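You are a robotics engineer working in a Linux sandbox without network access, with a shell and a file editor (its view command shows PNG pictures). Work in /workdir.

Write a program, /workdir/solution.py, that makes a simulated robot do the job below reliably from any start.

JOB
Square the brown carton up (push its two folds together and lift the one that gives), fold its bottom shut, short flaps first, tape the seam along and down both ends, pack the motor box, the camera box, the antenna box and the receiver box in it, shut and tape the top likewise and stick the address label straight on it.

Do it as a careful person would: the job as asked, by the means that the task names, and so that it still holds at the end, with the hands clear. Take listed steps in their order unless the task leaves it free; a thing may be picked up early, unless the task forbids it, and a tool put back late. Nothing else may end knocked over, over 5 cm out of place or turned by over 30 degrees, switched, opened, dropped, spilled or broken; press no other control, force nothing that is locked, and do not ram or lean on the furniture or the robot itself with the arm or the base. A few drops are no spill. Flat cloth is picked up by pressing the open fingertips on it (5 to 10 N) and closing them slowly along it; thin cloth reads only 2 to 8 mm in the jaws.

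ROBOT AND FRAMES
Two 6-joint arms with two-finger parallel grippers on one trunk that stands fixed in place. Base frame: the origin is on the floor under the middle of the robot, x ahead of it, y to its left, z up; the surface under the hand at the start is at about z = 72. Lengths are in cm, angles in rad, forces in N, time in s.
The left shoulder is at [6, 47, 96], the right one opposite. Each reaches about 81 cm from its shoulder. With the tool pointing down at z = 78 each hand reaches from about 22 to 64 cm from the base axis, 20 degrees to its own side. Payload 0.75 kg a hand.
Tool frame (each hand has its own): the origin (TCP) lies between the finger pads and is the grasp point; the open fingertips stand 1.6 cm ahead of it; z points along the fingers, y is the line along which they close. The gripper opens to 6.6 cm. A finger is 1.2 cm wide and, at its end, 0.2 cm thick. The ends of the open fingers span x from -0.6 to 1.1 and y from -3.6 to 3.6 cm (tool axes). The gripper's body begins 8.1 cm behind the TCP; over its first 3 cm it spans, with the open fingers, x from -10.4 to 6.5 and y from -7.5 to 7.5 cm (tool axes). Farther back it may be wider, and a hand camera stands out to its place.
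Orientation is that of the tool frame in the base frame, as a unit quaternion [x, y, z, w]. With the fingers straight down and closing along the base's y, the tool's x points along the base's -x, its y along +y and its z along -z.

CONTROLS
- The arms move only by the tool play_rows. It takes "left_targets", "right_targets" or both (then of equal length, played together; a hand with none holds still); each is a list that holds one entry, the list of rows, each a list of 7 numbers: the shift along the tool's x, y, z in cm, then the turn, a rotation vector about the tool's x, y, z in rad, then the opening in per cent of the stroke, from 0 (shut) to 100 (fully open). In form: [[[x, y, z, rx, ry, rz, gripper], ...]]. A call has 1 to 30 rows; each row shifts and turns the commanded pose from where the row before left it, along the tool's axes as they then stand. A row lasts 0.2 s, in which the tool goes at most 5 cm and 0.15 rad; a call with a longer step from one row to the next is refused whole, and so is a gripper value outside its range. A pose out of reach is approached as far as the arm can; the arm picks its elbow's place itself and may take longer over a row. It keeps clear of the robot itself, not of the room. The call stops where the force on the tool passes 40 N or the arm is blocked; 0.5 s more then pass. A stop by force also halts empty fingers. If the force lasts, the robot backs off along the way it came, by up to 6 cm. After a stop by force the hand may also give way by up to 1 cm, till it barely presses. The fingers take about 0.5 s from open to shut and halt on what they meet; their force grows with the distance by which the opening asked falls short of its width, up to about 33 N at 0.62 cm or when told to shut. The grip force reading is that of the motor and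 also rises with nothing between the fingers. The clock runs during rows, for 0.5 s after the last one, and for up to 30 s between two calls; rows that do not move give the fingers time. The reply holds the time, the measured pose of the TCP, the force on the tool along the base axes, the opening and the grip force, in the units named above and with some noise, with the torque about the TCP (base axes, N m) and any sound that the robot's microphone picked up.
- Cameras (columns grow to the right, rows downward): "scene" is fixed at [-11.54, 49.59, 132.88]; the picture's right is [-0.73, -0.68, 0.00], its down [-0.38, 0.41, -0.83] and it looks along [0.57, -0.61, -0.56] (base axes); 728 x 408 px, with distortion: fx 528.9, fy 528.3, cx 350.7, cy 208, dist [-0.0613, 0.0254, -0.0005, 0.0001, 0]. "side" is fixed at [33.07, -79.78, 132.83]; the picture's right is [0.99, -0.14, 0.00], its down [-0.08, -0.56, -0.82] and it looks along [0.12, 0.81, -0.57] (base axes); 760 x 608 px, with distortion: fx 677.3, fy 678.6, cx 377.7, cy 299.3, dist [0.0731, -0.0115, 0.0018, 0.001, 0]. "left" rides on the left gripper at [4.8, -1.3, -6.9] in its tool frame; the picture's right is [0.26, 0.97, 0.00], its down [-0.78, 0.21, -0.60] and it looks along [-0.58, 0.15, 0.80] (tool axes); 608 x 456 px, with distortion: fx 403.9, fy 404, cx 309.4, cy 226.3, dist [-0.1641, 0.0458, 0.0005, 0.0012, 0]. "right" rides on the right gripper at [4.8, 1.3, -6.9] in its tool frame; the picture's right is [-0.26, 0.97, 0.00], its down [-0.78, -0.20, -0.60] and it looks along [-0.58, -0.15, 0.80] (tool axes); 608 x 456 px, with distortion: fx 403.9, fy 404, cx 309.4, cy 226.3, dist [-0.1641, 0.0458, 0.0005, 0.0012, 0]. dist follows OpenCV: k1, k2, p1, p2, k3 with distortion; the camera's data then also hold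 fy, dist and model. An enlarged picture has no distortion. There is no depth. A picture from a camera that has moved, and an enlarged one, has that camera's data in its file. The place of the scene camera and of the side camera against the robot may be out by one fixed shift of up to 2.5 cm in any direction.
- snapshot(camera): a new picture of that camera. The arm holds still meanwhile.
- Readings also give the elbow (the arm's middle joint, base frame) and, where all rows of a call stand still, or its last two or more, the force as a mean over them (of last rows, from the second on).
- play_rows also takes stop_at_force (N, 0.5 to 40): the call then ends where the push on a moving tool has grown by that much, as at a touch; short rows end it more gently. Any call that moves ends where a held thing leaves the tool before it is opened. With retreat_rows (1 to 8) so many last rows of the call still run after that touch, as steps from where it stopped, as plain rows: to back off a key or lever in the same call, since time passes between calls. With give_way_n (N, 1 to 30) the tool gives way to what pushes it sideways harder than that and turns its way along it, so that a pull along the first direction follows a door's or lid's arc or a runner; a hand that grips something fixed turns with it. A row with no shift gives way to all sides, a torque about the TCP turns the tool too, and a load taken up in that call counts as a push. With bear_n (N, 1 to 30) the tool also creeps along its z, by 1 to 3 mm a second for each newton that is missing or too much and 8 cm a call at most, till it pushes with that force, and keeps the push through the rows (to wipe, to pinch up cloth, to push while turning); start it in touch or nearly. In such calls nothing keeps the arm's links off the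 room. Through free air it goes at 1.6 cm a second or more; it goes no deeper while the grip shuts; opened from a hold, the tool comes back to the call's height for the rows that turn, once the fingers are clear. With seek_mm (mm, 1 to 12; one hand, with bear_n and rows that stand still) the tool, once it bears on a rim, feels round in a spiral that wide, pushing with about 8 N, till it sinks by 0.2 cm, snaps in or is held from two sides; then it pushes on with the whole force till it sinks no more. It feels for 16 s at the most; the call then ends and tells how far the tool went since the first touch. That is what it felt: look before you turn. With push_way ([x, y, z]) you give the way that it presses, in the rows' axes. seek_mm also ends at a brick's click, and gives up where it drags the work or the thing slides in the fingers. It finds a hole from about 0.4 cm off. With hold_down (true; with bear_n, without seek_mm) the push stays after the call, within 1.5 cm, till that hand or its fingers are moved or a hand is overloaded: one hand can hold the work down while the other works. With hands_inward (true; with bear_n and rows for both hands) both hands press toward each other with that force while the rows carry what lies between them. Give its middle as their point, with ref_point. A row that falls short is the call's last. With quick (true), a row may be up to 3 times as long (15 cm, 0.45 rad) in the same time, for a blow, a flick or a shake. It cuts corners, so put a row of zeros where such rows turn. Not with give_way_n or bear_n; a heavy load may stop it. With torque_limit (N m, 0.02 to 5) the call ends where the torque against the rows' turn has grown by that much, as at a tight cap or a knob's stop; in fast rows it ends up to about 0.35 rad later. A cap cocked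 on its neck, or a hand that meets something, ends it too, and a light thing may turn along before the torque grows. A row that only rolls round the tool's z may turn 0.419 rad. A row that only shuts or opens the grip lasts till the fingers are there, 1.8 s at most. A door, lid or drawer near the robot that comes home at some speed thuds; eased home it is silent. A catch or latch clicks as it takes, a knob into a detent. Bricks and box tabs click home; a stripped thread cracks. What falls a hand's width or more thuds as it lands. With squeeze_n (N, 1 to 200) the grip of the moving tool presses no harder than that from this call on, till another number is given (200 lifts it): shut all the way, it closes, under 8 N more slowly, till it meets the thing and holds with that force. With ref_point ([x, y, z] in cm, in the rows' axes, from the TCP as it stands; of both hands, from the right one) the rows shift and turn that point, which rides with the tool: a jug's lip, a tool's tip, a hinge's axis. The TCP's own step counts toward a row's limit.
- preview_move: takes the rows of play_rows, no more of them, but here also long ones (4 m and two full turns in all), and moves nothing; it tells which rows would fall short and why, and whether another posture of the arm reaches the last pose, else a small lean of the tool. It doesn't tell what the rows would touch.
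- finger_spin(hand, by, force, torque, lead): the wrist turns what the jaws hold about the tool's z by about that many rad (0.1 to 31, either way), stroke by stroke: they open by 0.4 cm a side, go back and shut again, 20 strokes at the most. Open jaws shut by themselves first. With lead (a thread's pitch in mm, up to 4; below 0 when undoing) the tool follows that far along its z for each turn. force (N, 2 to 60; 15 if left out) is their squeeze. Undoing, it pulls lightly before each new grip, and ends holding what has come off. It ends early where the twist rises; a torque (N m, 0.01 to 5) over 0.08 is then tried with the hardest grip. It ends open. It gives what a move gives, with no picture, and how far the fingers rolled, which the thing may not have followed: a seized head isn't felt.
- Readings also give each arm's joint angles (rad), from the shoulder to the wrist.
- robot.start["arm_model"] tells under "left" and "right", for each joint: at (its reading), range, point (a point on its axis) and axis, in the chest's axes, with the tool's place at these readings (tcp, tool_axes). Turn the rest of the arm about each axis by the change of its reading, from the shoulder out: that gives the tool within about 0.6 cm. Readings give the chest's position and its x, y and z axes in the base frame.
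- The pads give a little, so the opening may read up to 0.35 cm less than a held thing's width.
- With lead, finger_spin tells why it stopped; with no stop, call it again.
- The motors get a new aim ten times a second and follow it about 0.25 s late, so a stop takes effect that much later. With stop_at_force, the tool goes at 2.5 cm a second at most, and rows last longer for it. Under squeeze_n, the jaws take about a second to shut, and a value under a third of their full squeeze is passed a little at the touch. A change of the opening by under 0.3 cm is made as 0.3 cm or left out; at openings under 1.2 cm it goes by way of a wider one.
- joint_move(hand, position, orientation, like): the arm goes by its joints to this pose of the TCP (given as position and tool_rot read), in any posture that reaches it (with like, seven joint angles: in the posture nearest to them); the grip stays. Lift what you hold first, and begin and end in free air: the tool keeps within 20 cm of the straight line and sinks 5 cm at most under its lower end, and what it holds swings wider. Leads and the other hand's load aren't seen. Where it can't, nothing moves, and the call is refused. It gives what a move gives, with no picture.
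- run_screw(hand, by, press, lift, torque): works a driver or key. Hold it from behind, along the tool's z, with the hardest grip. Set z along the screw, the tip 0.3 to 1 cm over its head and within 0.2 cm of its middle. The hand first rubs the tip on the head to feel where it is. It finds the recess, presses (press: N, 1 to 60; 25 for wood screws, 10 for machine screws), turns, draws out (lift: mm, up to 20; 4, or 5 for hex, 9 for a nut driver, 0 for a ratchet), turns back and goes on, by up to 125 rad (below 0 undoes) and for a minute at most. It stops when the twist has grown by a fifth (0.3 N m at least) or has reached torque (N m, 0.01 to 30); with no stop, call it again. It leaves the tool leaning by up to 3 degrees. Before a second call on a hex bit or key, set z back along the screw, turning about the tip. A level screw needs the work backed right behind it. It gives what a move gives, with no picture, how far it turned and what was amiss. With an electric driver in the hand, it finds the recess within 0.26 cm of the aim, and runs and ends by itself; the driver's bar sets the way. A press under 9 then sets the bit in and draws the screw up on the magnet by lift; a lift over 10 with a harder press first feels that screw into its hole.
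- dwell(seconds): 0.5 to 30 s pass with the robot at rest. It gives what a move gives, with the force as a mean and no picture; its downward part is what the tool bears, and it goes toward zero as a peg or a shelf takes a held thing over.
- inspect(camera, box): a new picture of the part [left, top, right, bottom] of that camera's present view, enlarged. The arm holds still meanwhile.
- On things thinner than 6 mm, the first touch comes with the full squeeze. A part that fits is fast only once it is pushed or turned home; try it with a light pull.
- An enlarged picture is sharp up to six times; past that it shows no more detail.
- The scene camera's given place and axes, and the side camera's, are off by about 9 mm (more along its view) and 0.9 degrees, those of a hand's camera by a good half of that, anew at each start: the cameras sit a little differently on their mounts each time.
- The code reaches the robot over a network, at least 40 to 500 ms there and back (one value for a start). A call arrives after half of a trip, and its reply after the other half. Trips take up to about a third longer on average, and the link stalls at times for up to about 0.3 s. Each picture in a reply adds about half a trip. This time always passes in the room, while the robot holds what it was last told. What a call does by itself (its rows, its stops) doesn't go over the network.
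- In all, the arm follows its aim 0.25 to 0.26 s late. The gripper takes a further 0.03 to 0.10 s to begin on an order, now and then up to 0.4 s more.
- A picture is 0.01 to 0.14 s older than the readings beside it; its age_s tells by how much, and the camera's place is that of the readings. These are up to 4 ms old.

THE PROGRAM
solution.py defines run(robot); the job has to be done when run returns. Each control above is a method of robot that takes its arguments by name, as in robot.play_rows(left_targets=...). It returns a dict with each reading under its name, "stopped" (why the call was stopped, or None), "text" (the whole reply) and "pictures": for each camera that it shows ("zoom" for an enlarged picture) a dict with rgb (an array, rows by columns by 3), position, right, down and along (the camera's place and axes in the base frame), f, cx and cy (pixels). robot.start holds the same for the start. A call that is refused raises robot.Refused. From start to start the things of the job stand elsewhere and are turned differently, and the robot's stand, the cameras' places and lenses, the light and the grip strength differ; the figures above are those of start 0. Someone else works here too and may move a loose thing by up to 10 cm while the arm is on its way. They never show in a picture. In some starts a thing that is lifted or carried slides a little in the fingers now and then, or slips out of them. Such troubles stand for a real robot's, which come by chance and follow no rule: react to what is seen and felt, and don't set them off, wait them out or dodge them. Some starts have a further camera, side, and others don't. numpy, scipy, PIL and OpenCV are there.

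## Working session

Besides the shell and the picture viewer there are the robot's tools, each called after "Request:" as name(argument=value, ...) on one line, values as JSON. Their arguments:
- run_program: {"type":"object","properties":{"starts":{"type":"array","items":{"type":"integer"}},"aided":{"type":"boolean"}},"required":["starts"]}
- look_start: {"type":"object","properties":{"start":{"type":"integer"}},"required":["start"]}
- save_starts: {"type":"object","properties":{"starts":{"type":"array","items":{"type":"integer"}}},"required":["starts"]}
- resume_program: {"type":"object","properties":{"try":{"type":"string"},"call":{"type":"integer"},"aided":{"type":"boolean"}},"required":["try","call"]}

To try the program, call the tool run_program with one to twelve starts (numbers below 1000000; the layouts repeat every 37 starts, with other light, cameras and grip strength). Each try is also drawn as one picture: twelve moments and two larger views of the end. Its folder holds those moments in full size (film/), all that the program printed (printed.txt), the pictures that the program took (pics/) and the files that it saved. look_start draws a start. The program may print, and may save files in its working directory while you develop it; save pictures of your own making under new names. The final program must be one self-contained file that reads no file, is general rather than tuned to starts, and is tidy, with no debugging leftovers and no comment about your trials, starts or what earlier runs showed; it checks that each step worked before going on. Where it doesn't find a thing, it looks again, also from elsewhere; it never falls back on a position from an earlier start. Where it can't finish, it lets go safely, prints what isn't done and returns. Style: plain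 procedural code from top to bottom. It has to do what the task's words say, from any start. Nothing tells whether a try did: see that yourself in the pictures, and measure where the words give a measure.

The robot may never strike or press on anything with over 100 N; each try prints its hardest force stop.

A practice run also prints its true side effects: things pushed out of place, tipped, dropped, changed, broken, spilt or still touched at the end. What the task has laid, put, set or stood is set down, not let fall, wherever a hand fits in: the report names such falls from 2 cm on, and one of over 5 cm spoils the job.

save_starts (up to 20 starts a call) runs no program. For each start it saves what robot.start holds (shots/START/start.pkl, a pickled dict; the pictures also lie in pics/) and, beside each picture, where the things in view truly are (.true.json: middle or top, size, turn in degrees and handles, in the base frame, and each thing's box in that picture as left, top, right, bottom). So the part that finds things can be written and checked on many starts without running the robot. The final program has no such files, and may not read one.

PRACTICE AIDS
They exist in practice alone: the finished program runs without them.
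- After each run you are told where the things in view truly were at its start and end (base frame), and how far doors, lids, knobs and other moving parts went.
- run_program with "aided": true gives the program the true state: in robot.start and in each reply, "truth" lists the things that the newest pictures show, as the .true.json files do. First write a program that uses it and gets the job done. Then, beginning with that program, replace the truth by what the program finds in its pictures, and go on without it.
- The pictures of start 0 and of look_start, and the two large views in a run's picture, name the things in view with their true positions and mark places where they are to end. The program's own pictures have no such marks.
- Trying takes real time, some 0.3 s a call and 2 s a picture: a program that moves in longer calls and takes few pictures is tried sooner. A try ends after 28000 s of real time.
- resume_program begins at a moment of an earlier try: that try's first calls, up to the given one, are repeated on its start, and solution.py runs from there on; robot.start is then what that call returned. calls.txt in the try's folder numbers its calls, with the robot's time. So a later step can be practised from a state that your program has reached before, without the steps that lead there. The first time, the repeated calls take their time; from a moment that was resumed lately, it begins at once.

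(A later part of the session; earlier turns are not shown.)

```bash
cd /workdir; for r in 117_start1 117_start9; do echo $r; ls -la --time-style=full-iso runs/$r/view_0[6-9]* | awk '{split($7,a,"."); n=$9; sub(/.*view_/,"",n); sub(/.pkl/,"",n); printf "%s@%s ", n,a[1]}'; echo; grep CHECKPOINT runs/$r/log.txt | tail -5; done; sed -n 222,236p runs/117_start1/log.txt | cut -c1-200;  W=200 dev/lg 117_start9 "CHECKPOINT stick_label1"
```

```text
117_start1
0602@10:20:50 0629@10:21:44 0631@10:21:47 0632@10:21:48 0646@10:22:14 0647@10:22:15 0659@10:22:38 0660@10:22:38 0671@10:23:00 0672@10:23:00 0681@10:23:16 0683@10:23:19 0693@10:23:36 0721@10:24:29 0723@10:24:32 0724@10:24:33 0726@10:24:37 0739@10:24:54 0747@10:25:09 0761@10:35:23 0762@10:36:02 0769@11:02:05 0770@11:02:47 0772@11:07:36 0773@11:08:17 0780@11:35:17 0781@11:36:05 0783@11:41:43 0784@11:42:29 0792@12:11:55 0793@12:12:43 0795@12:19:08 0797@12:24:50 0799@12:33:03 
CHECKPOINT fold_flaps2 call 472 t=899.7 real=868
CHECKPOINT tape_half3 call 517 t=995.6 real=946
CHECKPOINT tape_half4 call 629 t=1212.0 real=1139
CHECKPOINT stick_label1 call 721 t=1404.0 real=1304
CHECKPOINT end call 804 t=1565.9 real=9828
117_start9
0616@10:21:01 0618@10:21:04 0619@10:21:05 0621@10:21:09 0631@10:21:24 0633@10:21:28 0640@10:21:44 0654@10:22:12 0655@10:22:13 0672@10:22:40 0673@10:22:40 
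CHECKPOINT tape_half3 call 470 t=856.7 real=822
CHECKPOINT tape_half4 call 521 t=946.3 real=908
CHECKPOINT stick_label1 call 616 t=1140.0 real=1080
CHECKPOINT travel1 call 673 t=1260.3 real=1181
CHECKPOINT end call 674 t=1265.6 real=1183
  off t=1384.8 roller uvz [23.3 -0.1 -6.7] swivel -6.8 (-6.5) play -6.2 off model [ 0.2 -1.9  0.5] F [-10.   2.  -7.] w 2.28 grip 33.0 
   contrast [0.68 0.68]
   contrast [0.64 0.65]
   contrast [0.57 0.58]
   contrast [0.34 0.34]
   contrast [0.31 0.31]
   carton [47.4, -10.1, 77.2] -91.0 90 Bt=90.6 Ft=90.6 Lt=95.4 Rt=94.1
CHECKPOINT stick_label1 call 721 t=1404.0 real=1304
     1408.7 carton  x 39.5 y -10.3 yaw -91.5 err [-0.2 -0.5  0. ] yaw -0.5 q=0.86 cpu 1.3
     1413.9 label err [-0.1 -0.4] yaw 1.1 q=0.84 cpu 0.2 
   pinch (2.3099999999999996, 13, -1, 25, 0, 1)
   label taken [-32.3  12.1  11.3] askew -88 tilt 22 [86.8, 90.1] left tip [-32.    9.   12.4] M [ 39.8 -10.   77.2] 
     1438.5 carton  x 39.7 y -9.9 yaw -92.2 err [-0.1 -0.1  0. ] yaw -1.2 q=0.89 cpu 0.1
   label down [-0.3 -3.7  6.4] askew -2 tilt 13 [82.4, 84.7] left tip [-3.4 -3.5  6.8] M [ 39.8 -10.   77.2] 
   laid [-0.06 -0.09  0.  ] -0.5445097984052722 0.86856466067971
CHECKPOINT stick_label1 call 616 t=1140.0 real=1080
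1144.2 carton x 39.1 y -10.6 yaw -94.6 err [-0.5 -0.2 0. ] yaw 1.4 q=0.86
1148.7 label err [-0.8 0.2] yaw 0.2 q=0.85 
pinch (2.3099999999999996, 13, -1, 25, 0, 1)
label taken [-30.9 9.6 11.1] askew -85 tilt 20 [86.8, 89.7] left tip [-30.6 5.8 12.2] M [ 39.7 -10.2 77.2] 
1169.1 carton NOT FOUND x 39.2 y -10.1 yaw -97.1 err [-0.5 0. 0. ] yaw -1.1 q=0.90
1173.0 carton x 39.2 y -10.3 yaw -95.4 err [-0.5 -0.1 0. ] yaw 0.6 q=0.87
label down [ 0.2 -3.7 6.2] askew -1 tilt 9 [82.5, 84.4] left tip [-3.3 -4.3 6.7] M [ 39.9 -10.3 77.2] 
laid [-0. -0.19 0. ] 0.38507164732891397 0.8362652938446598
label pressed [ 0.1 -3.6 6.2] askew 0 tilt 9 [82.4, 84.3] left tip [-3.4 -4.1 6.6] M [ 39.9 -10.3 77.2] 
label free [-0. -3.7 5.3] askew 0 tilt 0 [82.4, 82.7] left tip [-12.5 -4.3 13.6] M [ 39.9 -10.3 77.2] 
1219.3 carton x 39.2 y -10.6 yaw -94.6 err [-0.6 -0.2 0. ] yaw 0.4 q=0.85
laid [-0.09 0.31 0. ] -0.3026353857733568 0.8794646710980663
label end [-0. -3.7 5.3] askew 0 tilt 0 [82.4, 82.5] left tip [-20.7 -6.1 27.5] M [ 39.9 -10.3 77.2] 
1260.3 carton x 39.3 y -10.6 yaw -94.5 err [-0.6 -0.2 0. ] yaw 0.5 q=0.84
laid [-0.05 0.38 0. ] -0.40592144027763766 0.8610353320395224
carton [47.5, -11.0, 77.2] -95.0 90 Bt=90.4 Ft=90.3 Lt=95 Rt=90.3
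CHECKPOINT travel1 call 673 t=1260.3 real=1181
carton [47.5, -11.0, 77.2] -95.0 90 Bt=90.4 Ft=90.3 Lt~95 Rt=90.3
CHECKPOINT end call 674 t=1265.6 real=1183
```

```bash
cd /workdir; for r in 117_start2 117_start3 117_start7 117_start5; do echo $r; ls -la --time-style=full-iso runs/$r/view_* 2>/dev/null | awk '{split($7,a,"."); n=$9; sub(/.*view_/,"",n); sub(/.pkl/,"",n); if (NR%12==1) printf "%s@%s ", n,a[1]}'; echo; done; ls -la runs/117_start5; cat runs/117_start5/printed.txt runs/117_start5/log.txt 2>/dev/null | tail -5; sed -n 745,762p runs/117_start1/calls.txt | tr '\n' ';';  ls -la --time-style=full-iso runs/117_start1/pics | tail -42 | grep png | awk '{print $7,$9}' | tr '\n' ';'
```

```text
117_start2
0002@10:03:05 0020@10:03:25 0085@10:05:46 0147@10:07:19 0222@10:09:59 0283@10:12:21 0325@10:13:59 0369@10:15:40 0419@10:17:32 0465@10:19:15 
117_start3
0002@10:02:45 0020@10:03:04 0085@10:05:25 0160@10:07:52 0246@10:10:40 0317@10:12:50 0354@10:14:02 
117_start7
0002@10:02:47 0020@10:03:08 0082@10:05:41 0161@10:08:16 0234@10:10:28 0302@10:12:42 0361@10:15:07 
117_start5
0002@10:02:47 0020@10:03:08 0083@10:05:41 0141@10:07:42 0201@10:09:41 0288@10:12:48 0371@10:15:55 0436@10:17:33 0502@10:19:27 0572@10:21:54 0657@10:24:47 
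total 47016
drwxr-xr-x   4 agent agent   4096 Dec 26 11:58 .
drwxr-xr-x 148 agent agent   4096 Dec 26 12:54 ..
drwxr-xr-x   2 agent agent  36864 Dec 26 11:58 .link
-rw-r--r--   1 agent agent  23310 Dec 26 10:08 ck_fold_flaps1.pkl
-rw-r--r--   1 agent agent  25946 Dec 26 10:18 ck_fold_flaps2.pkl
-rw-r--r--   1 agent agent   9985 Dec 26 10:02 ck_look_round1.pkl
-rw-r--r--   1 agent agent  19002 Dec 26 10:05 ck_open_up1.pkl
-rw-r--r--   1 agent agent  26709 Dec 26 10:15 ck_pack_box1.pkl
-rw-r--r--   1 agent agent  26595 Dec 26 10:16 ck_pack_box2.pkl
-rw-r--r--   1 agent agent  26376 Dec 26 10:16 ck_pack_box3.pkl
-rw-r--r--   1 agent agent  26159 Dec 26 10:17 ck_pack_box4.pkl
-rw-r--r--   1 agent agent  18390 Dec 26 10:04 ck_park_box1.pkl
-rw-r--r--   1 agent agent  16923 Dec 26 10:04 ck_park_box2.pkl
-rw-r--r--   1 agent agent  17775 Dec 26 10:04 ck_park_box3.pkl
-rw-r--r--   1 agent agent  18321 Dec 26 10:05 ck_park_box4.pkl
-rw-r--r--   1 agent agent  21241 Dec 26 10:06 ck_stand_up1.pkl
-rw-r--r--   1 agent agent  27704 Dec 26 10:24 ck_stick_label1.pkl
-rw-r--r--   1 agent agent  27414 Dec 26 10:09 ck_tape_half1.pkl
-rw-r--r--   1 agent agent  28400 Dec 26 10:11 ck_tape_half2.pkl
-rw-r--r--   1 agent agent  27730 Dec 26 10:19 ck_tape_half3.pkl
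-rw-r--r--   1 agent agent  25631 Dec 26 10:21 ck_tape_half4.pkl
-rw-r--r--   1 agent agent  28554 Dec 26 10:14 ck_turn_over1.pkl
-rw-r--r--   1 agent agent  16776 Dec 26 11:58 log.txt
drwxr-xr-x   2 agent agent  20480 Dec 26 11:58 pics
-rw-r--r--   1 agent agent      0 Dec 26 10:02 printed.txt
-rw-r--r--   1 agent agent 108394 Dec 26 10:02 solution.py
-rw-r--r--   1 agent agent 381423 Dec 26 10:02 view_0002.pkl
-rw-r--r--   1 agent agent 384130 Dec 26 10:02 view_0003.pkl
-rw-r--r--   1 agent agent 365850 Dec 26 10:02 view_0005.pkl
-rw-r--r--   1 agent agent 385551 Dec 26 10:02 view_0006.pkl
-rw-r--r--   1 agent agent 407602 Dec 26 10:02 view_0008.pkl
-rw-r--r--   1 agent agent 409808 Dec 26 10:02 view_0009.pkl
-rw-r--r--   1 agent agent 353728 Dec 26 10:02 view_0011.pkl
-rw-r--r--   1 agent agent 363538 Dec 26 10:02 view_0012.pkl
-rw-r--r--   1 agent agent 358266 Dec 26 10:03 view_0014.pkl
-rw-r--r--   1 agent agent 373518 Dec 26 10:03 view_0015.pkl
-rw-r--r--   1 agent agent 400121 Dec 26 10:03 view_0017.pkl
-rw-r--r--   1 agent agent 364610 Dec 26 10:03 view_0018.pkl
-rw-r--r--   1 agent agent 396121 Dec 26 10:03 view_0020.pkl
-rw-r--r--   1 agent agent 368023 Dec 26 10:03 view_0021.pkl
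-rw-r--r--   1 agent agent 391519 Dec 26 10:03 view_0023.pkl
-rw-r--r--   1 agent agent 363287 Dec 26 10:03 view_0024.pkl
-rw-r--r--   1 agent agent 363292 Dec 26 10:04 view_0026.pkl
-rw-r--r--   1 agent agent 363586 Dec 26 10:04 view_0028.pkl
-rw-r--r--   1 agent agent 363563 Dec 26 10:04 view_0040.pkl
-rw-r--r--   1 agent agent 343660 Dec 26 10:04 view_0042.pkl
-rw-r--r--   1 agent agent 335773 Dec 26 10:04 view_0056.pkl
-rw-r--r--   1 agent agent 360091 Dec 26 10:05 view_0058.pkl
-rw-r--r--   1 agent agent 340676 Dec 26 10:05 view_0069.pkl
-rw-r--r--   1 agent agent 343548 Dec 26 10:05 view_0071.pkl
-rw-r--r--   1 agent agent 387841 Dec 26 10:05 view_0083.pkl
-rw-r--r--   1 agent agent 388415 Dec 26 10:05 view_0084.pkl
-rw-r--r--   1 agent agent 372618 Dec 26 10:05 view_0091.pkl
-rw-r--r--   1 agent agent 377874 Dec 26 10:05 view_0092.pkl
-rw-r--r--   1 agent agent 364963 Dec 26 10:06 view_0094.pkl
-rw-r--r--   1 agent agent 397160 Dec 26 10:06 view_0101.pkl
-rw-r--r--   1 agent agent 370733 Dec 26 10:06 view_0102.pkl
-rw-r--r--   1 agent agent 342847 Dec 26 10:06 view_0118.pkl
-rw-r--r--   1 agent agent 365734 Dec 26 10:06 view_0119.pkl
-rw-r--r--   1 agent agent 354679 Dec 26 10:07 view_0132.pkl
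-rw-r--r--   1 agent agent 376196 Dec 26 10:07 view_0133.pkl
-rw-r--r--   1 agent agent 339824 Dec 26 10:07 view_0140.pkl
-rw-r--r--   1 agent agent 401484 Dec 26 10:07 view_0141.pkl
-rw-r--r--   1 agent agent 411722 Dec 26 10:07 view_0143.pkl
-rw-r--r--   1 agent agent 373412 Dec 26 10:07 view_0144.pkl
-rw-r--r--   1 agent agent 377118 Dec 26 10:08 view_0155.pkl
-rw-r--r--   1 agent agent 375788 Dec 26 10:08 view_0156.pkl
-rw-r--r--   1 agent agent 422867 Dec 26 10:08 view_0166.pkl
-rw-r--r--   1 agent agent 376811 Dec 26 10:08 view_0167.pkl
-rw-r--r--   1 agent agent 413242 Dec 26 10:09 view_0181.pkl
-rw-r--r--   1 agent agent 374531 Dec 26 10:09 view_0182.pkl
-rw-r--r--   1 agent agent 407210 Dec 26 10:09 view_0197.pkl
-rw-r--r--   1 agent agent 373669 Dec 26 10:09 view_0198.pkl
-rw-r--r--   1 agent agent 413072 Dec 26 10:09 view_0200.pkl
-rw-r--r--   1 agent agent 379358 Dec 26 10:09 view_0201.pkl
-rw-r--r--   1 agent agent 430854 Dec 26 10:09 view_0207.pkl
-rw-r--r--   1 agent agent 395421 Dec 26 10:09 view_0209.pkl
-rw-r--r--   1 agent agent 384820 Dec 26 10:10 view_0219.pkl
-rw-r--r--   1 agent agent 374674 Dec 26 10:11 view_0247.pkl
-rw-r--r--   1 agent agent 374603 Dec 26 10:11 view_0249.pkl
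-rw-r--r--   1 agent agent 373830 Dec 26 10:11 view_0250.pkl
-rw-r--r--   1 agent agent 377601 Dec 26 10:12 view_0263.pkl
-rw-r--r--   1 agent agent 380805 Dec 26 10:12 view_0264.pkl
-rw-r--r--   1 agent agent 397529 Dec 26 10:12 view_0276.pkl
-rw-r--r--   1 agent agent 380603 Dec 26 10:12 view_0277.pkl
-rw-r--r--   1 agent agent 401744 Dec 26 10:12 view_0287.pkl
-rw-r--r--   1 agent agent 382503 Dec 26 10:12 view_0288.pkl
-rw-r--r--   1 agent agent 414113 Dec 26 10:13 view_0295.pkl
-rw-r--r--   1 agent agent 396580 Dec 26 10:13 view_0297.pkl
-rw-r--r--   1 agent agent 380557 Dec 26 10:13 view_0307.pkl
-rw-r--r--   1 agent agent 379335 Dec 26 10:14 view_0334.pkl
-rw-r--r--   1 agent agent 372271 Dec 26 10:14 view_0336.pkl
-rw-r--r--   1 agent agent 378403 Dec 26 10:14 view_0337.pkl
-rw-r--r--   1 agent agent 379658 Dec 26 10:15 view_0349.pkl
-rw-r--r--   1 agent agent 370797 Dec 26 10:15 view_0350.pkl
-rw-r--r--   1 agent agent 388631 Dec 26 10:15 view_0366.pkl
-rw-r--r--   1 agent agent 370444 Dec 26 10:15 view_0367.pkl
-rw-r--r--   1 agent agent 375367 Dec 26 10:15 view_0369.pkl
-rw-r--r--   1 agent agent 369815 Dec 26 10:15 view_0371.pkl
-rw-r--r--   1 agent agent 364709 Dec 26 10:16 view_0387.pkl
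-rw-r--r--   1 agent agent 365924 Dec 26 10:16 view_0390.pkl
-rw-r--r--   1 agent agent 382446 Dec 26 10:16 view_0391.pkl
-rw-r--r--   1 agent agent 377843 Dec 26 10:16 view_0393.pkl
-rw-r--r--   1 agent agent 375494 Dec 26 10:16 view_0395.pkl
-rw-r--r--   1 agent agent 363301 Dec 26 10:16 view_0411.pkl
-rw-r--r--   1 agent agent 368263 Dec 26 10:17 view_0414.pkl
-rw-r--r--   1 agent agent 369528 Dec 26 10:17 view_0415.pkl
-rw-r--r--   1 agent agent 357536 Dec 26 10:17 view_0417.pkl
-rw-r--r--   1 agent agent 380116 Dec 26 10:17 view_0419.pkl
-rw-r--r--   1 agent agent 374354 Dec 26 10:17 view_0433.pkl
-rw-r--r--   1 agent agent 362726 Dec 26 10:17 view_0436.pkl
-rw-r--r--   1 agent agent 367349 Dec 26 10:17 view_0437.pkl
-rw-r--r--   1 agent agent 337481 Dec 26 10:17 view_0439.pkl
-rw-r--r--   1 agent agent 360814 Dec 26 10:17 view_0441.pkl
-rw-r--r--   1 agent agent 412728 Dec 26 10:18 view_0458.pkl
-rw-r--r--   1 agent agent 360796 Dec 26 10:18 view_0461.pkl
-rw-r--r--   1 agent agent 383927 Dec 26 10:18 view_0462.pkl
-rw-r--r--   1 agent agent 399087 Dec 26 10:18 view_0470.pkl
-rw-r--r--   1 agent agent 378372 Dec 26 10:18 view_0471.pkl
-rw-r--r--   1 agent agent 392369 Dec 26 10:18 view_0486.pkl
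-rw-r--r--   1 agent agent 368872 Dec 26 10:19 view_0487.pkl
-rw-r--r--   1 agent agent 382721 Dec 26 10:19 view_0501.pkl
-rw-r--r--   1 agent agent 373442 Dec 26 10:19 view_0502.pkl
-rw-r--r--   1 agent agent 383929 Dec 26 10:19 view_0504.pkl
-rw-r--r--   1 agent agent 373653 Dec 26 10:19 view_0505.pkl
-rw-r--r--   1 agent agent 434448 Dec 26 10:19 view_0511.pkl
-rw-r--r--   1 agent agent 393961 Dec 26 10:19 view_0513.pkl
-rw-r--r--   1 agent agent 373552 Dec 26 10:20 view_0523.pkl
-rw-r--r--   1 agent agent 361684 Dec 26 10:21 view_0550.pkl
-rw-r--r--   1 agent agent 394186 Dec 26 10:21 view_0552.pkl
-rw-r--r--   1 agent agent 432614 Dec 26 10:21 view_0554.pkl
-rw-r--r--   1 agent agent 355704 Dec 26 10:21 view_0556.pkl
-rw-r--r--   1 agent agent 364406 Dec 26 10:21 view_0558.pkl
-rw-r--r--   1 agent agent 360333 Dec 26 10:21 view_0559.pkl
-rw-r--r--   1 agent agent 352834 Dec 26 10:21 view_0572.pkl
-rw-r--r--   1 agent agent 391850 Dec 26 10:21 view_0573.pkl
-rw-r--r--   1 agent agent 382267 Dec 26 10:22 view_0585.pkl
-rw-r--r--   1 agent agent 371885 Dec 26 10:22 view_0586.pkl
-rw-r--r--   1 agent agent 405609 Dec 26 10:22 view_0593.pkl
-rw-r--r--   1 agent agent 392525 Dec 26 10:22 view_0595.pkl
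-rw-r--r--   1 agent agent 381579 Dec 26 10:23 view_0606.pkl
-rw-r--r--   1 agent agent 365004 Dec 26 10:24 view_0633.pkl
-rw-r--r--   1 agent agent 353048 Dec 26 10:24 view_0635.pkl
-rw-r--r--   1 agent agent 366539 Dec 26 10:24 view_0636.pkl
-rw-r--r--   1 agent agent 354678 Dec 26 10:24 view_0638.pkl
-rw-r--r--   1 agent agent 365686 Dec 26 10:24 view_0649.pkl
-rw-r--r--   1 agent agent 372918 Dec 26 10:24 view_0657.pkl
-rw-r--r--   1 agent agent 393340 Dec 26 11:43 view_0681.pkl
-rw-r--r--   1 agent agent 359139 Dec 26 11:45 view_0682.pkl
-rw-r--r--   1 agent agent 396172 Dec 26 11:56 view_0684.pkl
-rw-r--r--   1 agent agent 360377 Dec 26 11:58 view_0685.pkl
stick label: the controller broke the call off; the robot may have moved
     1522.9 carton  x 40.7 y -10.2 yaw -95.5 err [0.4 0.1 0. ] yaw 0.5 q=0.83 cpu 0.8
   laid [-0.32  0.63  0.  ] -3.1590718433111533 0.8846862406670293
     1526.3 carton  x 40.6 y -10.5 yaw -95.8 err [ 0.3 -0.2  0. ] yaw 0.2 q=0.83 cpu 1.5
   laid [-0.24  0.86  0.  ] -3.5167255686651657 0.8775392742104355
745 1453.6 s snapshot;746 1455.1 s play_rows;747 1455.2 s snapshot;748 1462.4 s play_rows;749 1463.2 s play_rows;750 1464.3 s play_rows;751 1465.2 s play_rows;752 1467.7 s play_rows;753 1471.6 s play_rows;754 1471.7 s snapshot;755 1473.1 s play_rows;756 1475.6 s play_rows;757 1476.8 s play_rows;758 1479.1 s play_rows;759 1479.3 s snapshot;760 1484.6 s play_rows;761 1484.8 s snapshot;762 1485.1 s snapshot;00:00:00.000000000 800_scene.png;00:00:00.000000000 805_scene.png;00:00:00.000000000 807_left.png;00:00:00.000000000 808_right.png;00:00:00.000000000 810_scene.png;00:00:00.000000000 815_left.png;00:00:00.000000000 816_right.png;00:00:00.000000000 818_left.png;00:00:00.000000000 819_right.png;00:00:00.000000000 821_scene.png;00:00:00.000000000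 826_left.png;00:00:00.000000000 827_right.png;00:00:00.000000000 829_left.png;00:00:00.000000000 830_right.png;00:00:00.000000000 832_scene.png;00:00:00.000000000 838_left.png;00:00:00.000000000 839_right.png;00:00:00.000000000 841_left.png;00:00:00.000000000 843_left.png;00:00:00.000000000 845_left.png;00:00:00.000000000 847_scene.png;
```

```bash
cd /workdir; ls -la --time-style=full-iso runs/117_start5/.link | tail -5; ls -la --time-style=full-iso runs/117_start5/pics | grep png | awk '{print substr($7,1,8),$9}' | sort -k2 -n | tail -16 | tr '\n' ';'; echo; ls -la --time-style=full-iso runs/117_start1/pics | grep png | awk '{print substr($7,1,8),$9}' | sort -k2 -n | tail -36 | head -18 | tr '\n' ';'; echo; W=200 dev/lg 117_start5 "CHECKPOINT stick_label1"; grep -c TROUBLE runs/117_start5/log.txt; grep TROUBLE runs/117_start5/log.txt | cut -c1-200; df -h /workdir | tail -1
```

```text
-rw-r--r-- 1 agent agent   372 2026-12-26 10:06:08.204967075 +0000 call97
-rw-r--r-- 1 agent agent  2902 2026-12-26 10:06:08.966780915 +0000 call98
-rw-r--r-- 1 agent agent  1208 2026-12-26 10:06:11.571008040 +0000 call99
-rw-r--r-- 1 agent agent     6 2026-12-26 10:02:44.662119594 +0000 pid
-rw-r--r-- 1 agent agent     0 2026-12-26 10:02:45.347924711 +0000 up
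00:00:00 682_right.png;00:00:00 684_left.png;00:00:00 685_right.png;00:00:00 687_left.png;00:00:00 696_scene.png;00:00:00 698_right.png;00:00:00 704_scene.png;00:00:00 706_right.png;00:00:00 712_scene.png;00:00:00 717_scene.png;00:00:00 719_scene.png;00:00:00 725_scene.png;00:00:00 730_left.png;00:00:00 731_right.png;00:00:00 733_left.png;00:00:00 734_right.png;
00:00:00 739_right.png;00:00:00 745_scene.png;00:00:00 748_scene.png;00:00:00 751_scene.png;00:00:00 753_scene.png;00:00:00 755_scene.png;00:00:00 759_scene.png;00:00:00 767_right.png;00:00:00 769_left.png;00:00:00 770_right.png;00:00:00 772_left.png;00:00:00 783_scene.png;00:00:00 785_right.png;00:00:00 791_scene.png;00:00:00 793_right.png;00:00:00 800_scene.png;00:00:00 805_scene.png;00:00:00 807_left.png;
CHECKPOINT stick_label1 call 633 t=1409.6 real=1275
1414.9 carton x 40.4 y -10.6 yaw -96.5 err [ 0.2 -0.4 0. ] yaw -0.5 q=0.86
1421.6 label err [0.2 0.1] yaw 1.6 q=0.86 
pinch (2.3099999999999996, 13, -1, 25, 0, -1)
label taken [-21.9 13.9 10.3] askew 78 tilt 22 [86.0, 89.0] left tip [-22.6 11.2 11.6] M [ 40.2 -10.2 77.2] 
1451.7 carton x 40.6 y -10.0 yaw -96.9 err [0.4 0.1 0. ] yaw -0.9 q=0.90
label down [-0.4 -3.9 6.2] askew -3 tilt 7 [82.4, 84.3] left tip [-3.7 -3.3 6.6] M [ 40.2 -10.2 77.2] 
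laid [-0.33 0.17 0. ] -2.3371870130334855 0.8834291041789795
label pressed [-0.5 -3.9 6.2] askew -3 tilt 10 [82.4, 84.3] left tip [-3.8 -3.3 6.6] M [ 40.3 -10.3 77.2] 
label free [-0.6 -3.9 5.3] askew -3 tilt 1 [82.4, 82.6] left tip [-12.9 -3.5 13.5] M [ 40.3 -10.3 77.2] 
TROUBLE 1497.1 call 669 stick_label:1923 > sees_laid_label:1874 > locate:982 > travel:2208 > travel:481 > play:2193 > play:361 > g:2033 > call:67 > _answer:53 the controller broke the call off; the ro
stick label: the controller broke the call off; the robot may have moved
TROUBLE 1510.0 call 675 stick_label:1920 > take_label:1836 > locate_carton:1170 > locate:982 > travel:2208 > travel:481 > play:2193 > play:361 > g:2033 > call:67 > _answer:53 the controller broke the 
stick label: the controller broke the call off; the robot may have moved
1522.9 carton x 40.7 y -10.2 yaw -95.5 err [0.4 0.1 0. ] yaw 0.5 q=0.83
laid [-0.32 0.63 0. ] -3.1590718433111533 0.8846862406670293
1526.3 carton x 40.6 y -10.5 yaw -95.8 err [ 0.3 -0.2 0. ] yaw 0.2 q=0.83
laid [-0.24 0.86 0. ] -3.5167255686651657 0.8775392742104355
2
TROUBLE 1497.1 call 669 stick_label:1923 > sees_laid_label:1874 > locate:982 > travel:2208 > travel:481 > play:2193 > play:361 > g:2033 > call:67 > _answer:53 the controller broke the call off; the ro
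TROUBLE 1510.0 call 675 stick_label:1920 > take_label:1836 > locate_carton:1170 > locate:982 > travel:2208 > travel:481 > play:2193 > play:361 > g:2033 > call:67 > _answer:53 the controller broke the 
/dev/vda        252G  5.4G   76G   7% /
```

```bash
cd /workdir; for n in $(seq 655 672); do f=runs/117_start5/.link/call$n; [ -f $f ] && echo -n "$n@$(date -r $f +%T) $(stat -c %s $f); "; done; echo; sed -n 633,672p runs/117_start5/log.txt >/dev/null
```

```text
655@10:24:44 64; 656@10:24:45 957; 657@10:24:47 64; 658@10:24:48 8642; 659@10:24:55 662; 660@10:24:57 666; 661@10:24:58 2735; 662@10:25:01 4737; 663@10:25:06 64; 664@10:25:07 1044; 665@10:25:09 2861; 666@10:25:12 1006; 667@10:25:13 2548; 668@10:28:33 64; 669@10:30:18 6382; 670@10:40:06 64; 671@10:41:23 1072; 672@10:46:54 2321; 
```

```bash
cd /workdir; for d in $(grep -l "label free" runs/*/log.txt runs/*/printed.txt 2>/dev/null); do r=$(dirname $d); echo "== $r"; grep -h "label free\|label end" $d | cut -c1-150; ls -la --time-style=full-iso $r/view_* | tail -7 | awk '{split($7,a,"."); n=$9; sub(/.*view_/,"",n); sub(/.pkl/,"",n); printf "%s@%s ", n,a[1]}'; echo; done; tail -5 runs/110_start8/log.txt | cut -c1-200
```

```text
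== runs/101_start0
   label free [-0.8  0.2  5.3] askew -1 tilt 0 [82.4, 82.5] left tip [-13.2   1.4  13.5] M [39.6 -9.6 77.2] 
0655@06:23:16 0656@06:23:17 0658@06:23:19 0674@06:23:49 
== runs/104_start0
   label free [-0.9 -3.6  5.3] askew -2 tilt 0 [82.4, 82.6] left tip [-13.   -2.7  13.5] M [39.6 -9.6 77.2] 
   label end [-0.9 -3.6  5.3] askew -2 tilt 0 [82.4, 82.5] left tip [-21.1  -4.   27.8] M [39.7 -9.5 77.2] 
0669@06:35:31 0677@06:35:45 0679@06:35:49 0694@06:36:17 0695@06:36:18 0715@06:36:44 0716@06:36:45 
== runs/105_start0
   label free [-0.7 -3.1  5.3] askew -3 tilt 1 [82.4, 82.5] left tip [-13.2  -2.   13.6] M [ 40.6 -10.   77.2] 
   label end [-0.7 -3.1  5.3] askew -3 tilt 1 [82.4, 82.5] left tip [-21.1  -5.   28.4] M [ 40.6 -10.   77.2] 
0768@06:59:50 0779@07:00:04 0787@07:00:19 0801@07:10:48 0802@07:11:30 0819@07:24:53 0820@07:24:54 
== runs/110_start8
   label free [-0.9 -3.4  5.3] askew -3 tilt 0 [82.4, 82.5] left tip [-12.6  -2.3  13.2] M [ 39.4 -15.   77.2] 
0828@08:48:15 0830@08:48:18 0835@08:48:26 0836@08:48:27 0838@08:48:30 0849@08:48:46 0857@08:49:03 
== runs/117_start1
   label free [-0.4 -3.6  5.3] askew -2 tilt 1 [82.4, 82.5] left tip [-12.2  -3.7  13.6] M [39.8 -9.9 77.2] 
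0783@11:41:43 0784@11:42:29 0792@12:11:55 0793@12:12:43 0795@12:19:08 0797@12:24:50 0799@12:33:03 
== runs/117_start5
   label free [-0.6 -3.9  5.3] askew -3 tilt 1 [82.4, 82.6] left tip [-12.9  -3.5  13.5] M [ 40.3 -10.3  77.2] 
0638@10:24:10 0649@10:24:30 0657@10:24:47 0681@11:43:53 0682@11:45:57 0684@11:56:11 0685@11:58:01 
== runs/117_start9
   label free [-0.  -3.7  5.3] askew 0 tilt 0 [82.4, 82.7] left tip [-12.5  -4.3  13.6] M [ 39.9 -10.3  77.2] 
   label end [-0.  -3.7  5.3] askew 0 tilt 0 [82.4, 82.5] left tip [-20.7  -6.1  27.5] M [ 39.9 -10.3  77.2] 
0631@10:21:24 0633@10:21:28 0640@10:21:44 0654@10:22:12 0655@10:22:13 0672@10:22:40 0673@10:22:40 
== runs/101_start0
   label free [-0.8  0.2  5.3] askew -1 tilt 0 [82.4, 82.5] left tip [-13.2   1.4  13.5] M [39.6 -9.6 77.2] 
0655@06:23:16 0656@06:23:17 0658@06:23:19 0674@06:23:49 
     1554.1 carton  x 39.0 y -14.6 yaw -93.9 err [-0.3  0.   0. ] yaw -0.9 q=0.89 cpu 0.1
   label down [-0.5 -3.5  6.2] askew -1 tilt 8 [82.4, 84.4] left tip [-3.5 -3.9  6.5] M [ 39.3 -14.8  77.2] 
   laid [0.18 0.21 0.  ] -0.9153346048053521 0.8831152911990856
   label pressed [-0.8 -3.4  6.2] askew -3 tilt 8 [82.4, 84.3] left tip [-3.8 -3.6  6.4] M [ 39.4 -15.   77.2] 
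   label free [-0.9 -3.4  5.3] askew -3 tilt 0 [82.4, 82.5] left tip [-12.6  -2.3  13.2] M [ 39.4 -15.   77.2] 
```

View /workdir/runs/117_start9/film.png

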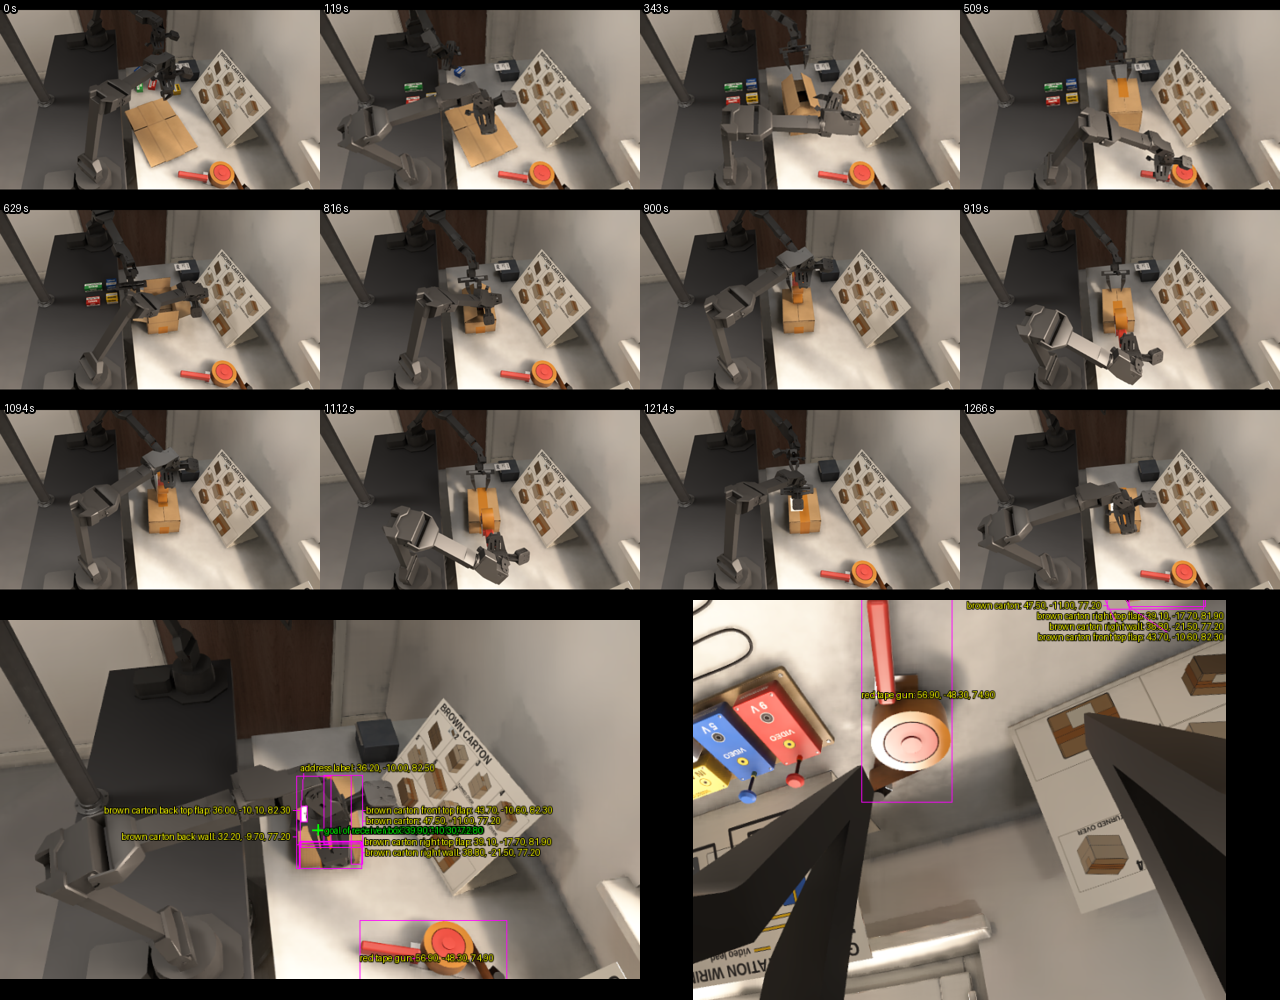

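```bash
cd /workdir; tail -36 runs/105_start0/calls.txt | tr '\n' ';'; echo; grep -n "def press_label" -A42 runs/105_start0/solution.py | grep -v "^--" | cut -c1-170 | tail -45; ls -la --time-style=full-iso runs/105_start0 | tail -40 | grep -v view_ | awk '{print $7,$9}'; cat src/8_flaps.py | grep -n "def lift_off" -A8
```

```text
786 1471.6 s play_rows;787 1471.7 s snapshot;788 1478.4 s play_rows;789 1479.2 s play_rows;790 1480.2 s play_rows;791 1481.0 s play_rows;792 1483.4 s play_rows;793 1487.2 s play_rows;794 1487.3 s snapshot;795 1488.8 s play_rows;796 1491.2 s play_rows;797 1492.4 s play_rows;798 1494.6 s play_rows;799 1494.7 s snapshot;800 1499.9 s play_rows;801 1500.0 s snapshot;802 1500.2 s snapshot;803 1505.6 s play_rows;804 1506.6 s play_rows;805 1507.4 s play_rows;806 1509.8 s play_rows;807 1513.6 s play_rows;808 1517.4 s play_rows;809 1519.6 s play_rows;810 1520.6 s play_rows;811 1521.6 s play_rows;812 1522.4 s play_rows;813 1524.8 s play_rows;814 1528.9 s play_rows;815 1532.9 s play_rows;816 1535.1 s play_rows;817 1535.2 s snapshot;818 1540.3 s play_rows;819 1540.4 s snapshot;820 1540.6 s snapshot;821 1543.5 s play_rows;
1885:def press_label(points, opening):
1886-    """Press the label down with the right hand's fingertips at one point after another, and stay on the last."""
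1887-    u = heading(JOB["carton"]["yaw"])
1888-    reach({"right": at(points[0] + 5 * Z, frame(-u * sin(14) - Z * cos(14), np.cross(Z, u)), opening)})
1889-    go("right", points[0] + 1.5 * Z)
1890-    settle("right")
1891-    for before, point in zip(points[:1] + points, points):
1892-        hovers = [{"right": at(place + 1.5 * Z, push=NONE)} for place in (before, point)]
1893-        move(*hovers, *[{"right": at(point, push=-12 * Z)}] * 3, speed=0.8)
1894-
1895-
1896-def lay_label():
1897-    """Lay the label on the top and straighten it; the right hand holds it down while the left one comes off its glue."""
1898-    def hold(rise, back=0.0):
1899-        return label_pose(place + rise * Z, yaw, *pinch, back)
1900-
1901-    _, u = locate_carton()
1902-    side, *pinch = JOB["pinch"]
1903-    place, yaw = label_place(side), bearing(u)
1904-    reach({"left": at(*hold(8))})
1905-    ARM["left"]["load"] = np.zeros((1, 3))
1906-    for tries_left in (2, 1, 0):
1907-        go("left", *hold(5.4))
1908-        settle("left")
1909-        go("left", *hold(1.4), speed=0.7); lab('down')
1910-        laid, askew = JOB["laid"] if sees_laid_label(12) else (label_place(side), 0)
1911-        if (abs(askew) < 4 and norm(laid - label_place(side)) < 1.4) or not tries_left:
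1912-            break
1913-        shift("left", 4 * Z, speed=1)
1914-        place, yaw = place + label_place(side) - laid, yaw - askew
1915-    press_label([laid + 3.2 * u, laid + 0.6 * u], 0); lab('pressed')
1916-    release("left", 0.8)
1917-    go("left", *hold(1.6, 4), speed=0.5)
1918-    shift("left", 7 * Z - 5 * u)
1919-    lift_off("right", 5 * Z); lab('free')
1920-
1921-
1922-def stick_label():
1923-    """Bring the label onto the carton, press all of it down, and see that it lies straight."""
1924-    if not busy("left") and not ("pinch" in JOB and sees_laid_label(0)):
1925-        take_label()
1926-    if busy("left"):
1927-        lay_label()
68:def lift_off(hand, by):
69-    tip = aim(hand)[0]
70-    move({hand: at(tip + 0.5 * Z, push=NONE)}, {hand: at(tip + by)}, speed=2)
71-
72-
73-def fold_flaps():
74-    """Fold the short flaps and then the long ones, till the pictures show all four folded."""
75-    for _ in range(6):
76-        middle, u = centre_carton(*FLAPS)
```

```bash
cd /workdir; W=200 dev/lg 115 "hung" | head -40; grep -n "def run_tape" -A24 runs/115_start6/solution.py | tail -14 | cut -c1-200; grep -l "held thing left" runs/*/log.txt runs/*/printed.txt | xargs grep -h -B1 "STOP.*held thing left" /dev/null | cut -c1-150 | tail -40
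```

```text
hung [-0.13 0.06 1.12 0.92]
425.1 heard: rip
down t=425.1 roller uvz [-1.4 1.2 0.7] swivel -1.1 (-0.1) play -0.2 off model [-0.5 -0.2 -0.3] F [11. 7. 10.] w 2.17 grip 24.5 
slide [-0.13 -0.14 1.12]
430.5 heard: rip, rip, rip
edge t=430.5 roller uvz [8.3 1.2 0.7] swivel -0.5 (-0.1) play 4.6 off model [-0.3 1.7 0.7] F [11. 4. 7.] w 2.24 grip 25.1 
432.4 heard: rip
w2 t=439.1 roller uvz [12.7 1.5 -2.6] swivel -1.1 (-0.1) play -6.7 off model [-0.4 -2.9 -0.1] F [ 11. -13. -5.] w 2.3 grip 25.3 
tab t=442.9 roller uvz [12.7 1.9 -7.4] swivel -0.9 (-0.1) play -6.8 off model [-0.3 -2.9 -0. ] F [ 1. -10. 1.] w 2.31 grip 24.9 
450.3 heard: snap
off t=450.3 roller uvz [24.3 1.2 -7.1] swivel -0.9 (-0.1) play -6.2 off model [-0.4 -2.7 0.2] F [-10. 2. -8.] w 2.29 grip 25.0 
contrast [0.66 0.63]
contrast [0.63 0.61]
contrast [0.59 0.58]
contrast [0.01 0. ]
contrast [0.53 0.5 ]
contrast [0.47 0.45]
contrast [0.43 0.42]
contrast [0. 0.01]
contrast [0.1 0.11]
contrast [0.18 0.16]
contrast [0.22 0.22]
contrast [0.17 0.19]
contrast [0.14 0.1 ]
contrast [0.1 0.11]
contrast [0.18 0.16]
contrast [0.22 0.22]
contrast [0.17 0.19]
contrast [0.14 0.1 ]
TROUBLE 476.9 call 255 tape_half:1740 > locate:986 the tape is not to be seen
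tape half: the tape is not to be seen
488.1 carton x 38.3 y -10.8 yaw -90.8 N90 R95 F90 L95 err [ 0.1 -0.2 0.1] yaw 0.2 q=0.92
497.3 gun err [0.2 0. ] yaw 0.9 q=0.85 (old)
499.8 gun err [ 0.4 -0. ] yaw 0.7 q=0.84 
hung [0.08 0.39 0.95 0.91]
527.8 heard: rip
down t=527.8 roller uvz [-1.1 0.2 0.7] swivel -0.7 (0.1) play 0.3 off model [-0.5 0. -0.7] F [14. 10. 8.] w 2.17 grip 24.7 
slide [ 0.08 -0.34 0.95]
533.2 heard: rip, rip, rip
edge t=533.2 roller uvz [8.4 0.2 0.6] swivel -0.6 (0.1) play 4.2 off model [-0.5 1.6 0.7] F [11. 3. 6.] w 2.24 grip 24.9 
1702-    note_gun(swivel, slide + ((tip + tool @ ARM["right"]["point"] - top)[2] - 1.2) / cos(25), depth); print('  slide',vec(*JOB['hung']))
1703-    move(roller(-2, 1.2, 25, -7 * Z))
1704-    move(roller(9, 1.2, 33, -7 * Z), speed=0.8); see('edge')
1705-    move(roller(11, 1.1, 38, -3 * Z), speed=0.8, swing=0.06)
1706-    move(roller(13.2, 0.8, 46), speed=0.8, swing=0.06)
1707-    move(roller(13.8, -1, 62), speed=0.8, swing=0.06)
1708-    move(roller(12.5, -1, 62, -3 * u), {**roller(11.5, -0.4, 62, -7 * u), "left": at(push=3 * u - 20 * Z)}, speed=0.4); see('w2')
1709-    move(roller(11.5, -5.4, 64, -7 * u), speed=0.4); see('tab')
1710-    move({**roller(12.5, -5.6, 64, -3 * u), "left": at(push=-16 * Z)})
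1711-    move(*[roller(12.5 + out, -5.6, lean, -3 * u) for out, lean in ((0, 50), (0.05, 40), (0.5, 30))], speed=1.2, swing=0.06)
1712-    move(roller(22, -5.6, 30), speed=0.8); see('off')
1713-    move(roller(22, 3, 20))
1714-
1715-
     1132.1 carton  x 39.8 y -10.2 yaw -93.6 N56 R71 F8 L95 err [0.3 0.4 0.1] yaw -0.6 q=0.94 cpu 0.5
      1149.9 STOP stopped in row 15 (left hand): the held thing left the tool; the commanded pose is now the measured one
--
  measure t=74.0 roller  swivel 2.3 (-3.0) play -0.2 off model [1.  0.3 1.8] F [ 5.  1. -9.] w 2.18 grip 21.5 
      78.7 STOP stopped in row 7 (right hand): the held thing left the tool; the commanded pose is now the measured one
--
     1296.4 gun err [-1.1 -0.8] yaw -1.5 q=0.51 cpu 0.2 
      1307.8 STOP stopped in row 9 (right hand): the held thing left the tool; the commanded pose is now the measured one
--
      730.6 heard: thud
      730.6 STOP stopped in row 1 (right hand): the held thing left the tool; the commanded pose is now the measured one
--
     289.7 carton  x 38.9 y -10.0 yaw -88.3 N0 R0 F0 L0 err [ 0.  -0.6  0.1] yaw -0.3 q=0.94 cpu 1.0
      307.1 STOP stopped in row 3 (left hand): the held thing left the tool; the commanded pose is now the measured one
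--
      571.1 heard: rip, snap
      571.1 STOP stopped in row 20 (right hand): the held thing left the tool; the commanded pose is now the measured one
```

View /workdir/runs/117_start3/film.png

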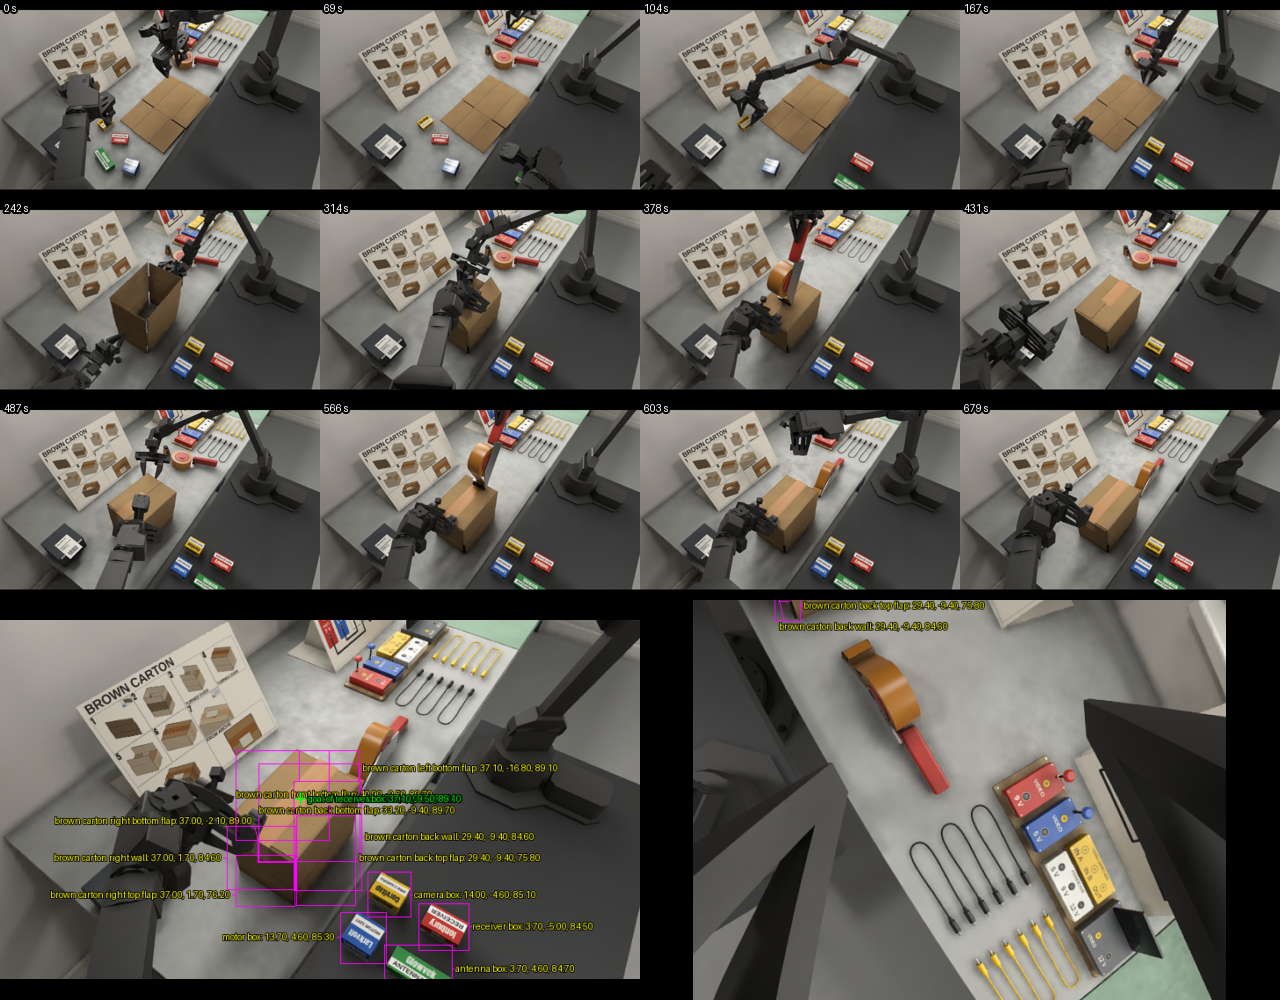

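```bash
cd /workdir; for f in $(grep -l "right hand): the held thing left" runs/*/log.txt runs/*/printed.txt); do echo "=== $f"; grep -B5 -A4 "STOP.*right hand): the held thing left" $f | sed -E 's/ +/ /g' | cut -c1-200; done
```

```text
=== runs/107_start3/log.txt
 53.1 gun err [-0.7 -0.5] yaw -1.0 q=0.88 cpu 0.3 
 gripped gun [41.8, -54.5, 74.9] 18.0 0 
 stood t=68.1 roller swivel 2.2 (-3.0) play 0.0 off model [0.7 0.4 2. ] F [-15. 0. -8.] w 2.2 grip 6.7 
 lifted t=71.6 roller swivel 2.0 (-3.0) play 0.1 off model [0.7 0.4 1.9] F [22. -2. -2.] w 2.18 grip 21.2 
 measure t=74.0 roller swivel 2.3 (-3.0) play -0.2 off model [1. 0.3 1.8] F [ 5. 1. -9.] w 2.18 grip 21.5 
 78.7 STOP stopped in row 7 (right hand): the held thing left the tool; the commanded pose is now the measured one
Traceback (most recent call last):
 File "solution.py", line 2137, in run
 try: main(robot)
 ~~~~^^^^^^^
=== runs/110_start8/log.txt
 1256.2 carton x 40.4 y -9.8 yaw -98.7 N90 R95 F90 L95 err [-0.1 -0.3 0. ] yaw -0.7 q=0.87 cpu 0.6
 tw eased plan 90.0 true-plan -1.0 hands-aim -0.1 span -0.5 mid err [ 0.2 0. -0. ] mid [ 39.2 -10. 80.2] true [39.7 -9.6 77.3]
 1276.0 carton x 39.4 y -10.3 yaw -91.4 N90 R95 F90 L95 err [-0.2 -0.8 0. ] yaw -0.4 q=0.87 cpu 0.8
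 1294.1 gun err [-1. -0.8] yaw -1.6 q=0.71 cpu 0.3 (old)
 1296.4 gun err [-1.1 -0.8] yaw -1.5 q=0.51 cpu 0.2 
 1307.8 STOP stopped in row 9 (right hand): the held thing left the tool; the commanded pose is now the measured one
TROUBLE 1307.8 call 714 tape_half:1715 > take_gun:1618 > move:413 > play:375 stopped in row 9 (right hand): the held thing left the tool; the commanded pose is now the measured one
 at t=1307.8 l p=[39.5 -1.9 82.5] p-aim=[0. 0. 0.] lag=[0 0 0 0 0 0] F=[-3. 4. 2.] w=4.94
 at t=1307.8 r p=[ 40.4 -57.4 82.9] p-aim=[0. 0. 0.] lag=[0 0 0 0 0 0] F=[-1. 0. -1.] w=0.0
tape half: stopped in row 9 (right hand): the held thing left the tool; the commanded pose is now the measured one
=== runs/115_start6/log.txt
 723.0 heard: rip, rip, rip
 edge t=723.0 roller uvz [ 8.6 -0.3 0.7] swivel -2.0 (-2.6) play 2.6 off model [0. 0.8 0.6] F [10. 3. 6.] w 2.18 grip 24.6 
 724.9 heard: rip
 729.6 heard: snap
 730.6 heard: thud
 730.6 STOP stopped in row 1 (right hand): the held thing left the tool; the commanded pose is now the measured one
TROUBLE 730.6 call 391 tape_half:1737 > run_tape:1708 > move:414 > play:2194 > play:376 stopped in row 1 (right hand): the held thing left the tool; the commanded pose is now the measured one
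 at t=730.6 l p=[41.5 -1.3 90.4] p-aim=[0. 0. 0.] lag=[0 0 0 0 0 0] F=[-6. 5. -1.] w=5.03
 at t=730.6 r p=[ 37.9 -40.9 102.8] p-aim=[0. 0. 0.] lag=[0 0 0 0 0 0] F=[-0. 2. -0.] w=0.0
tape half: stopped in row 1 (right hand): the held thing left the tool; the commanded pose is now the measured one
=== runs/117_start3/log.txt
 560.5 heard: rip
 down t=560.5 roller uvz [-2.4 -0.9 0.7] swivel 2.0 (3.1) play -0.0 off model [0. 0.3 0.4] F [10. 7. 11.] w 2.18 grip 21.9 
 565.9 heard: rip, rip, rip
 edge t=565.9 roller uvz [ 8.6 -0.7 0.6] swivel 2.8 (3.1) play 2.5 off model [0.2 1.3 0.8] F [10. 4. 7.] w 2.2 grip 21.9 
 571.1 heard: rip, snap
 571.1 STOP stopped in row 20 (right hand): the held thing left the tool; the commanded pose is now the measured one
TROUBLE 571.1 call 302 tape_half:1736 > run_tape:1705 > move:414 > play:2193 > play:376 stopped in row 20 (right hand): the held thing left the tool; the commanded pose is now the measured one
 at t=571.1 l p=[37.7 -0.2 90.3] p-aim=[0. 0. 0.] lag=[0 0 0 0 0 0] F=[ 2. -2. 2.] w=4.97
 at t=571.1 r p=[ 36.4 -38.8 105.1] p-aim=[0. 0. 0.] lag=[0 0 0 0 0 0] F=[ 2. -1. 1.] w=0.0
tape half: stopped in row 20 (right hand): the held thing left the tool; the commanded pose is now the measured one
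=== runs/017_start18/printed.txt
=== runs/107_start3/printed.txt
=== runs/115_start6/printed.txt
=== runs/117_start3/printed.txt
```

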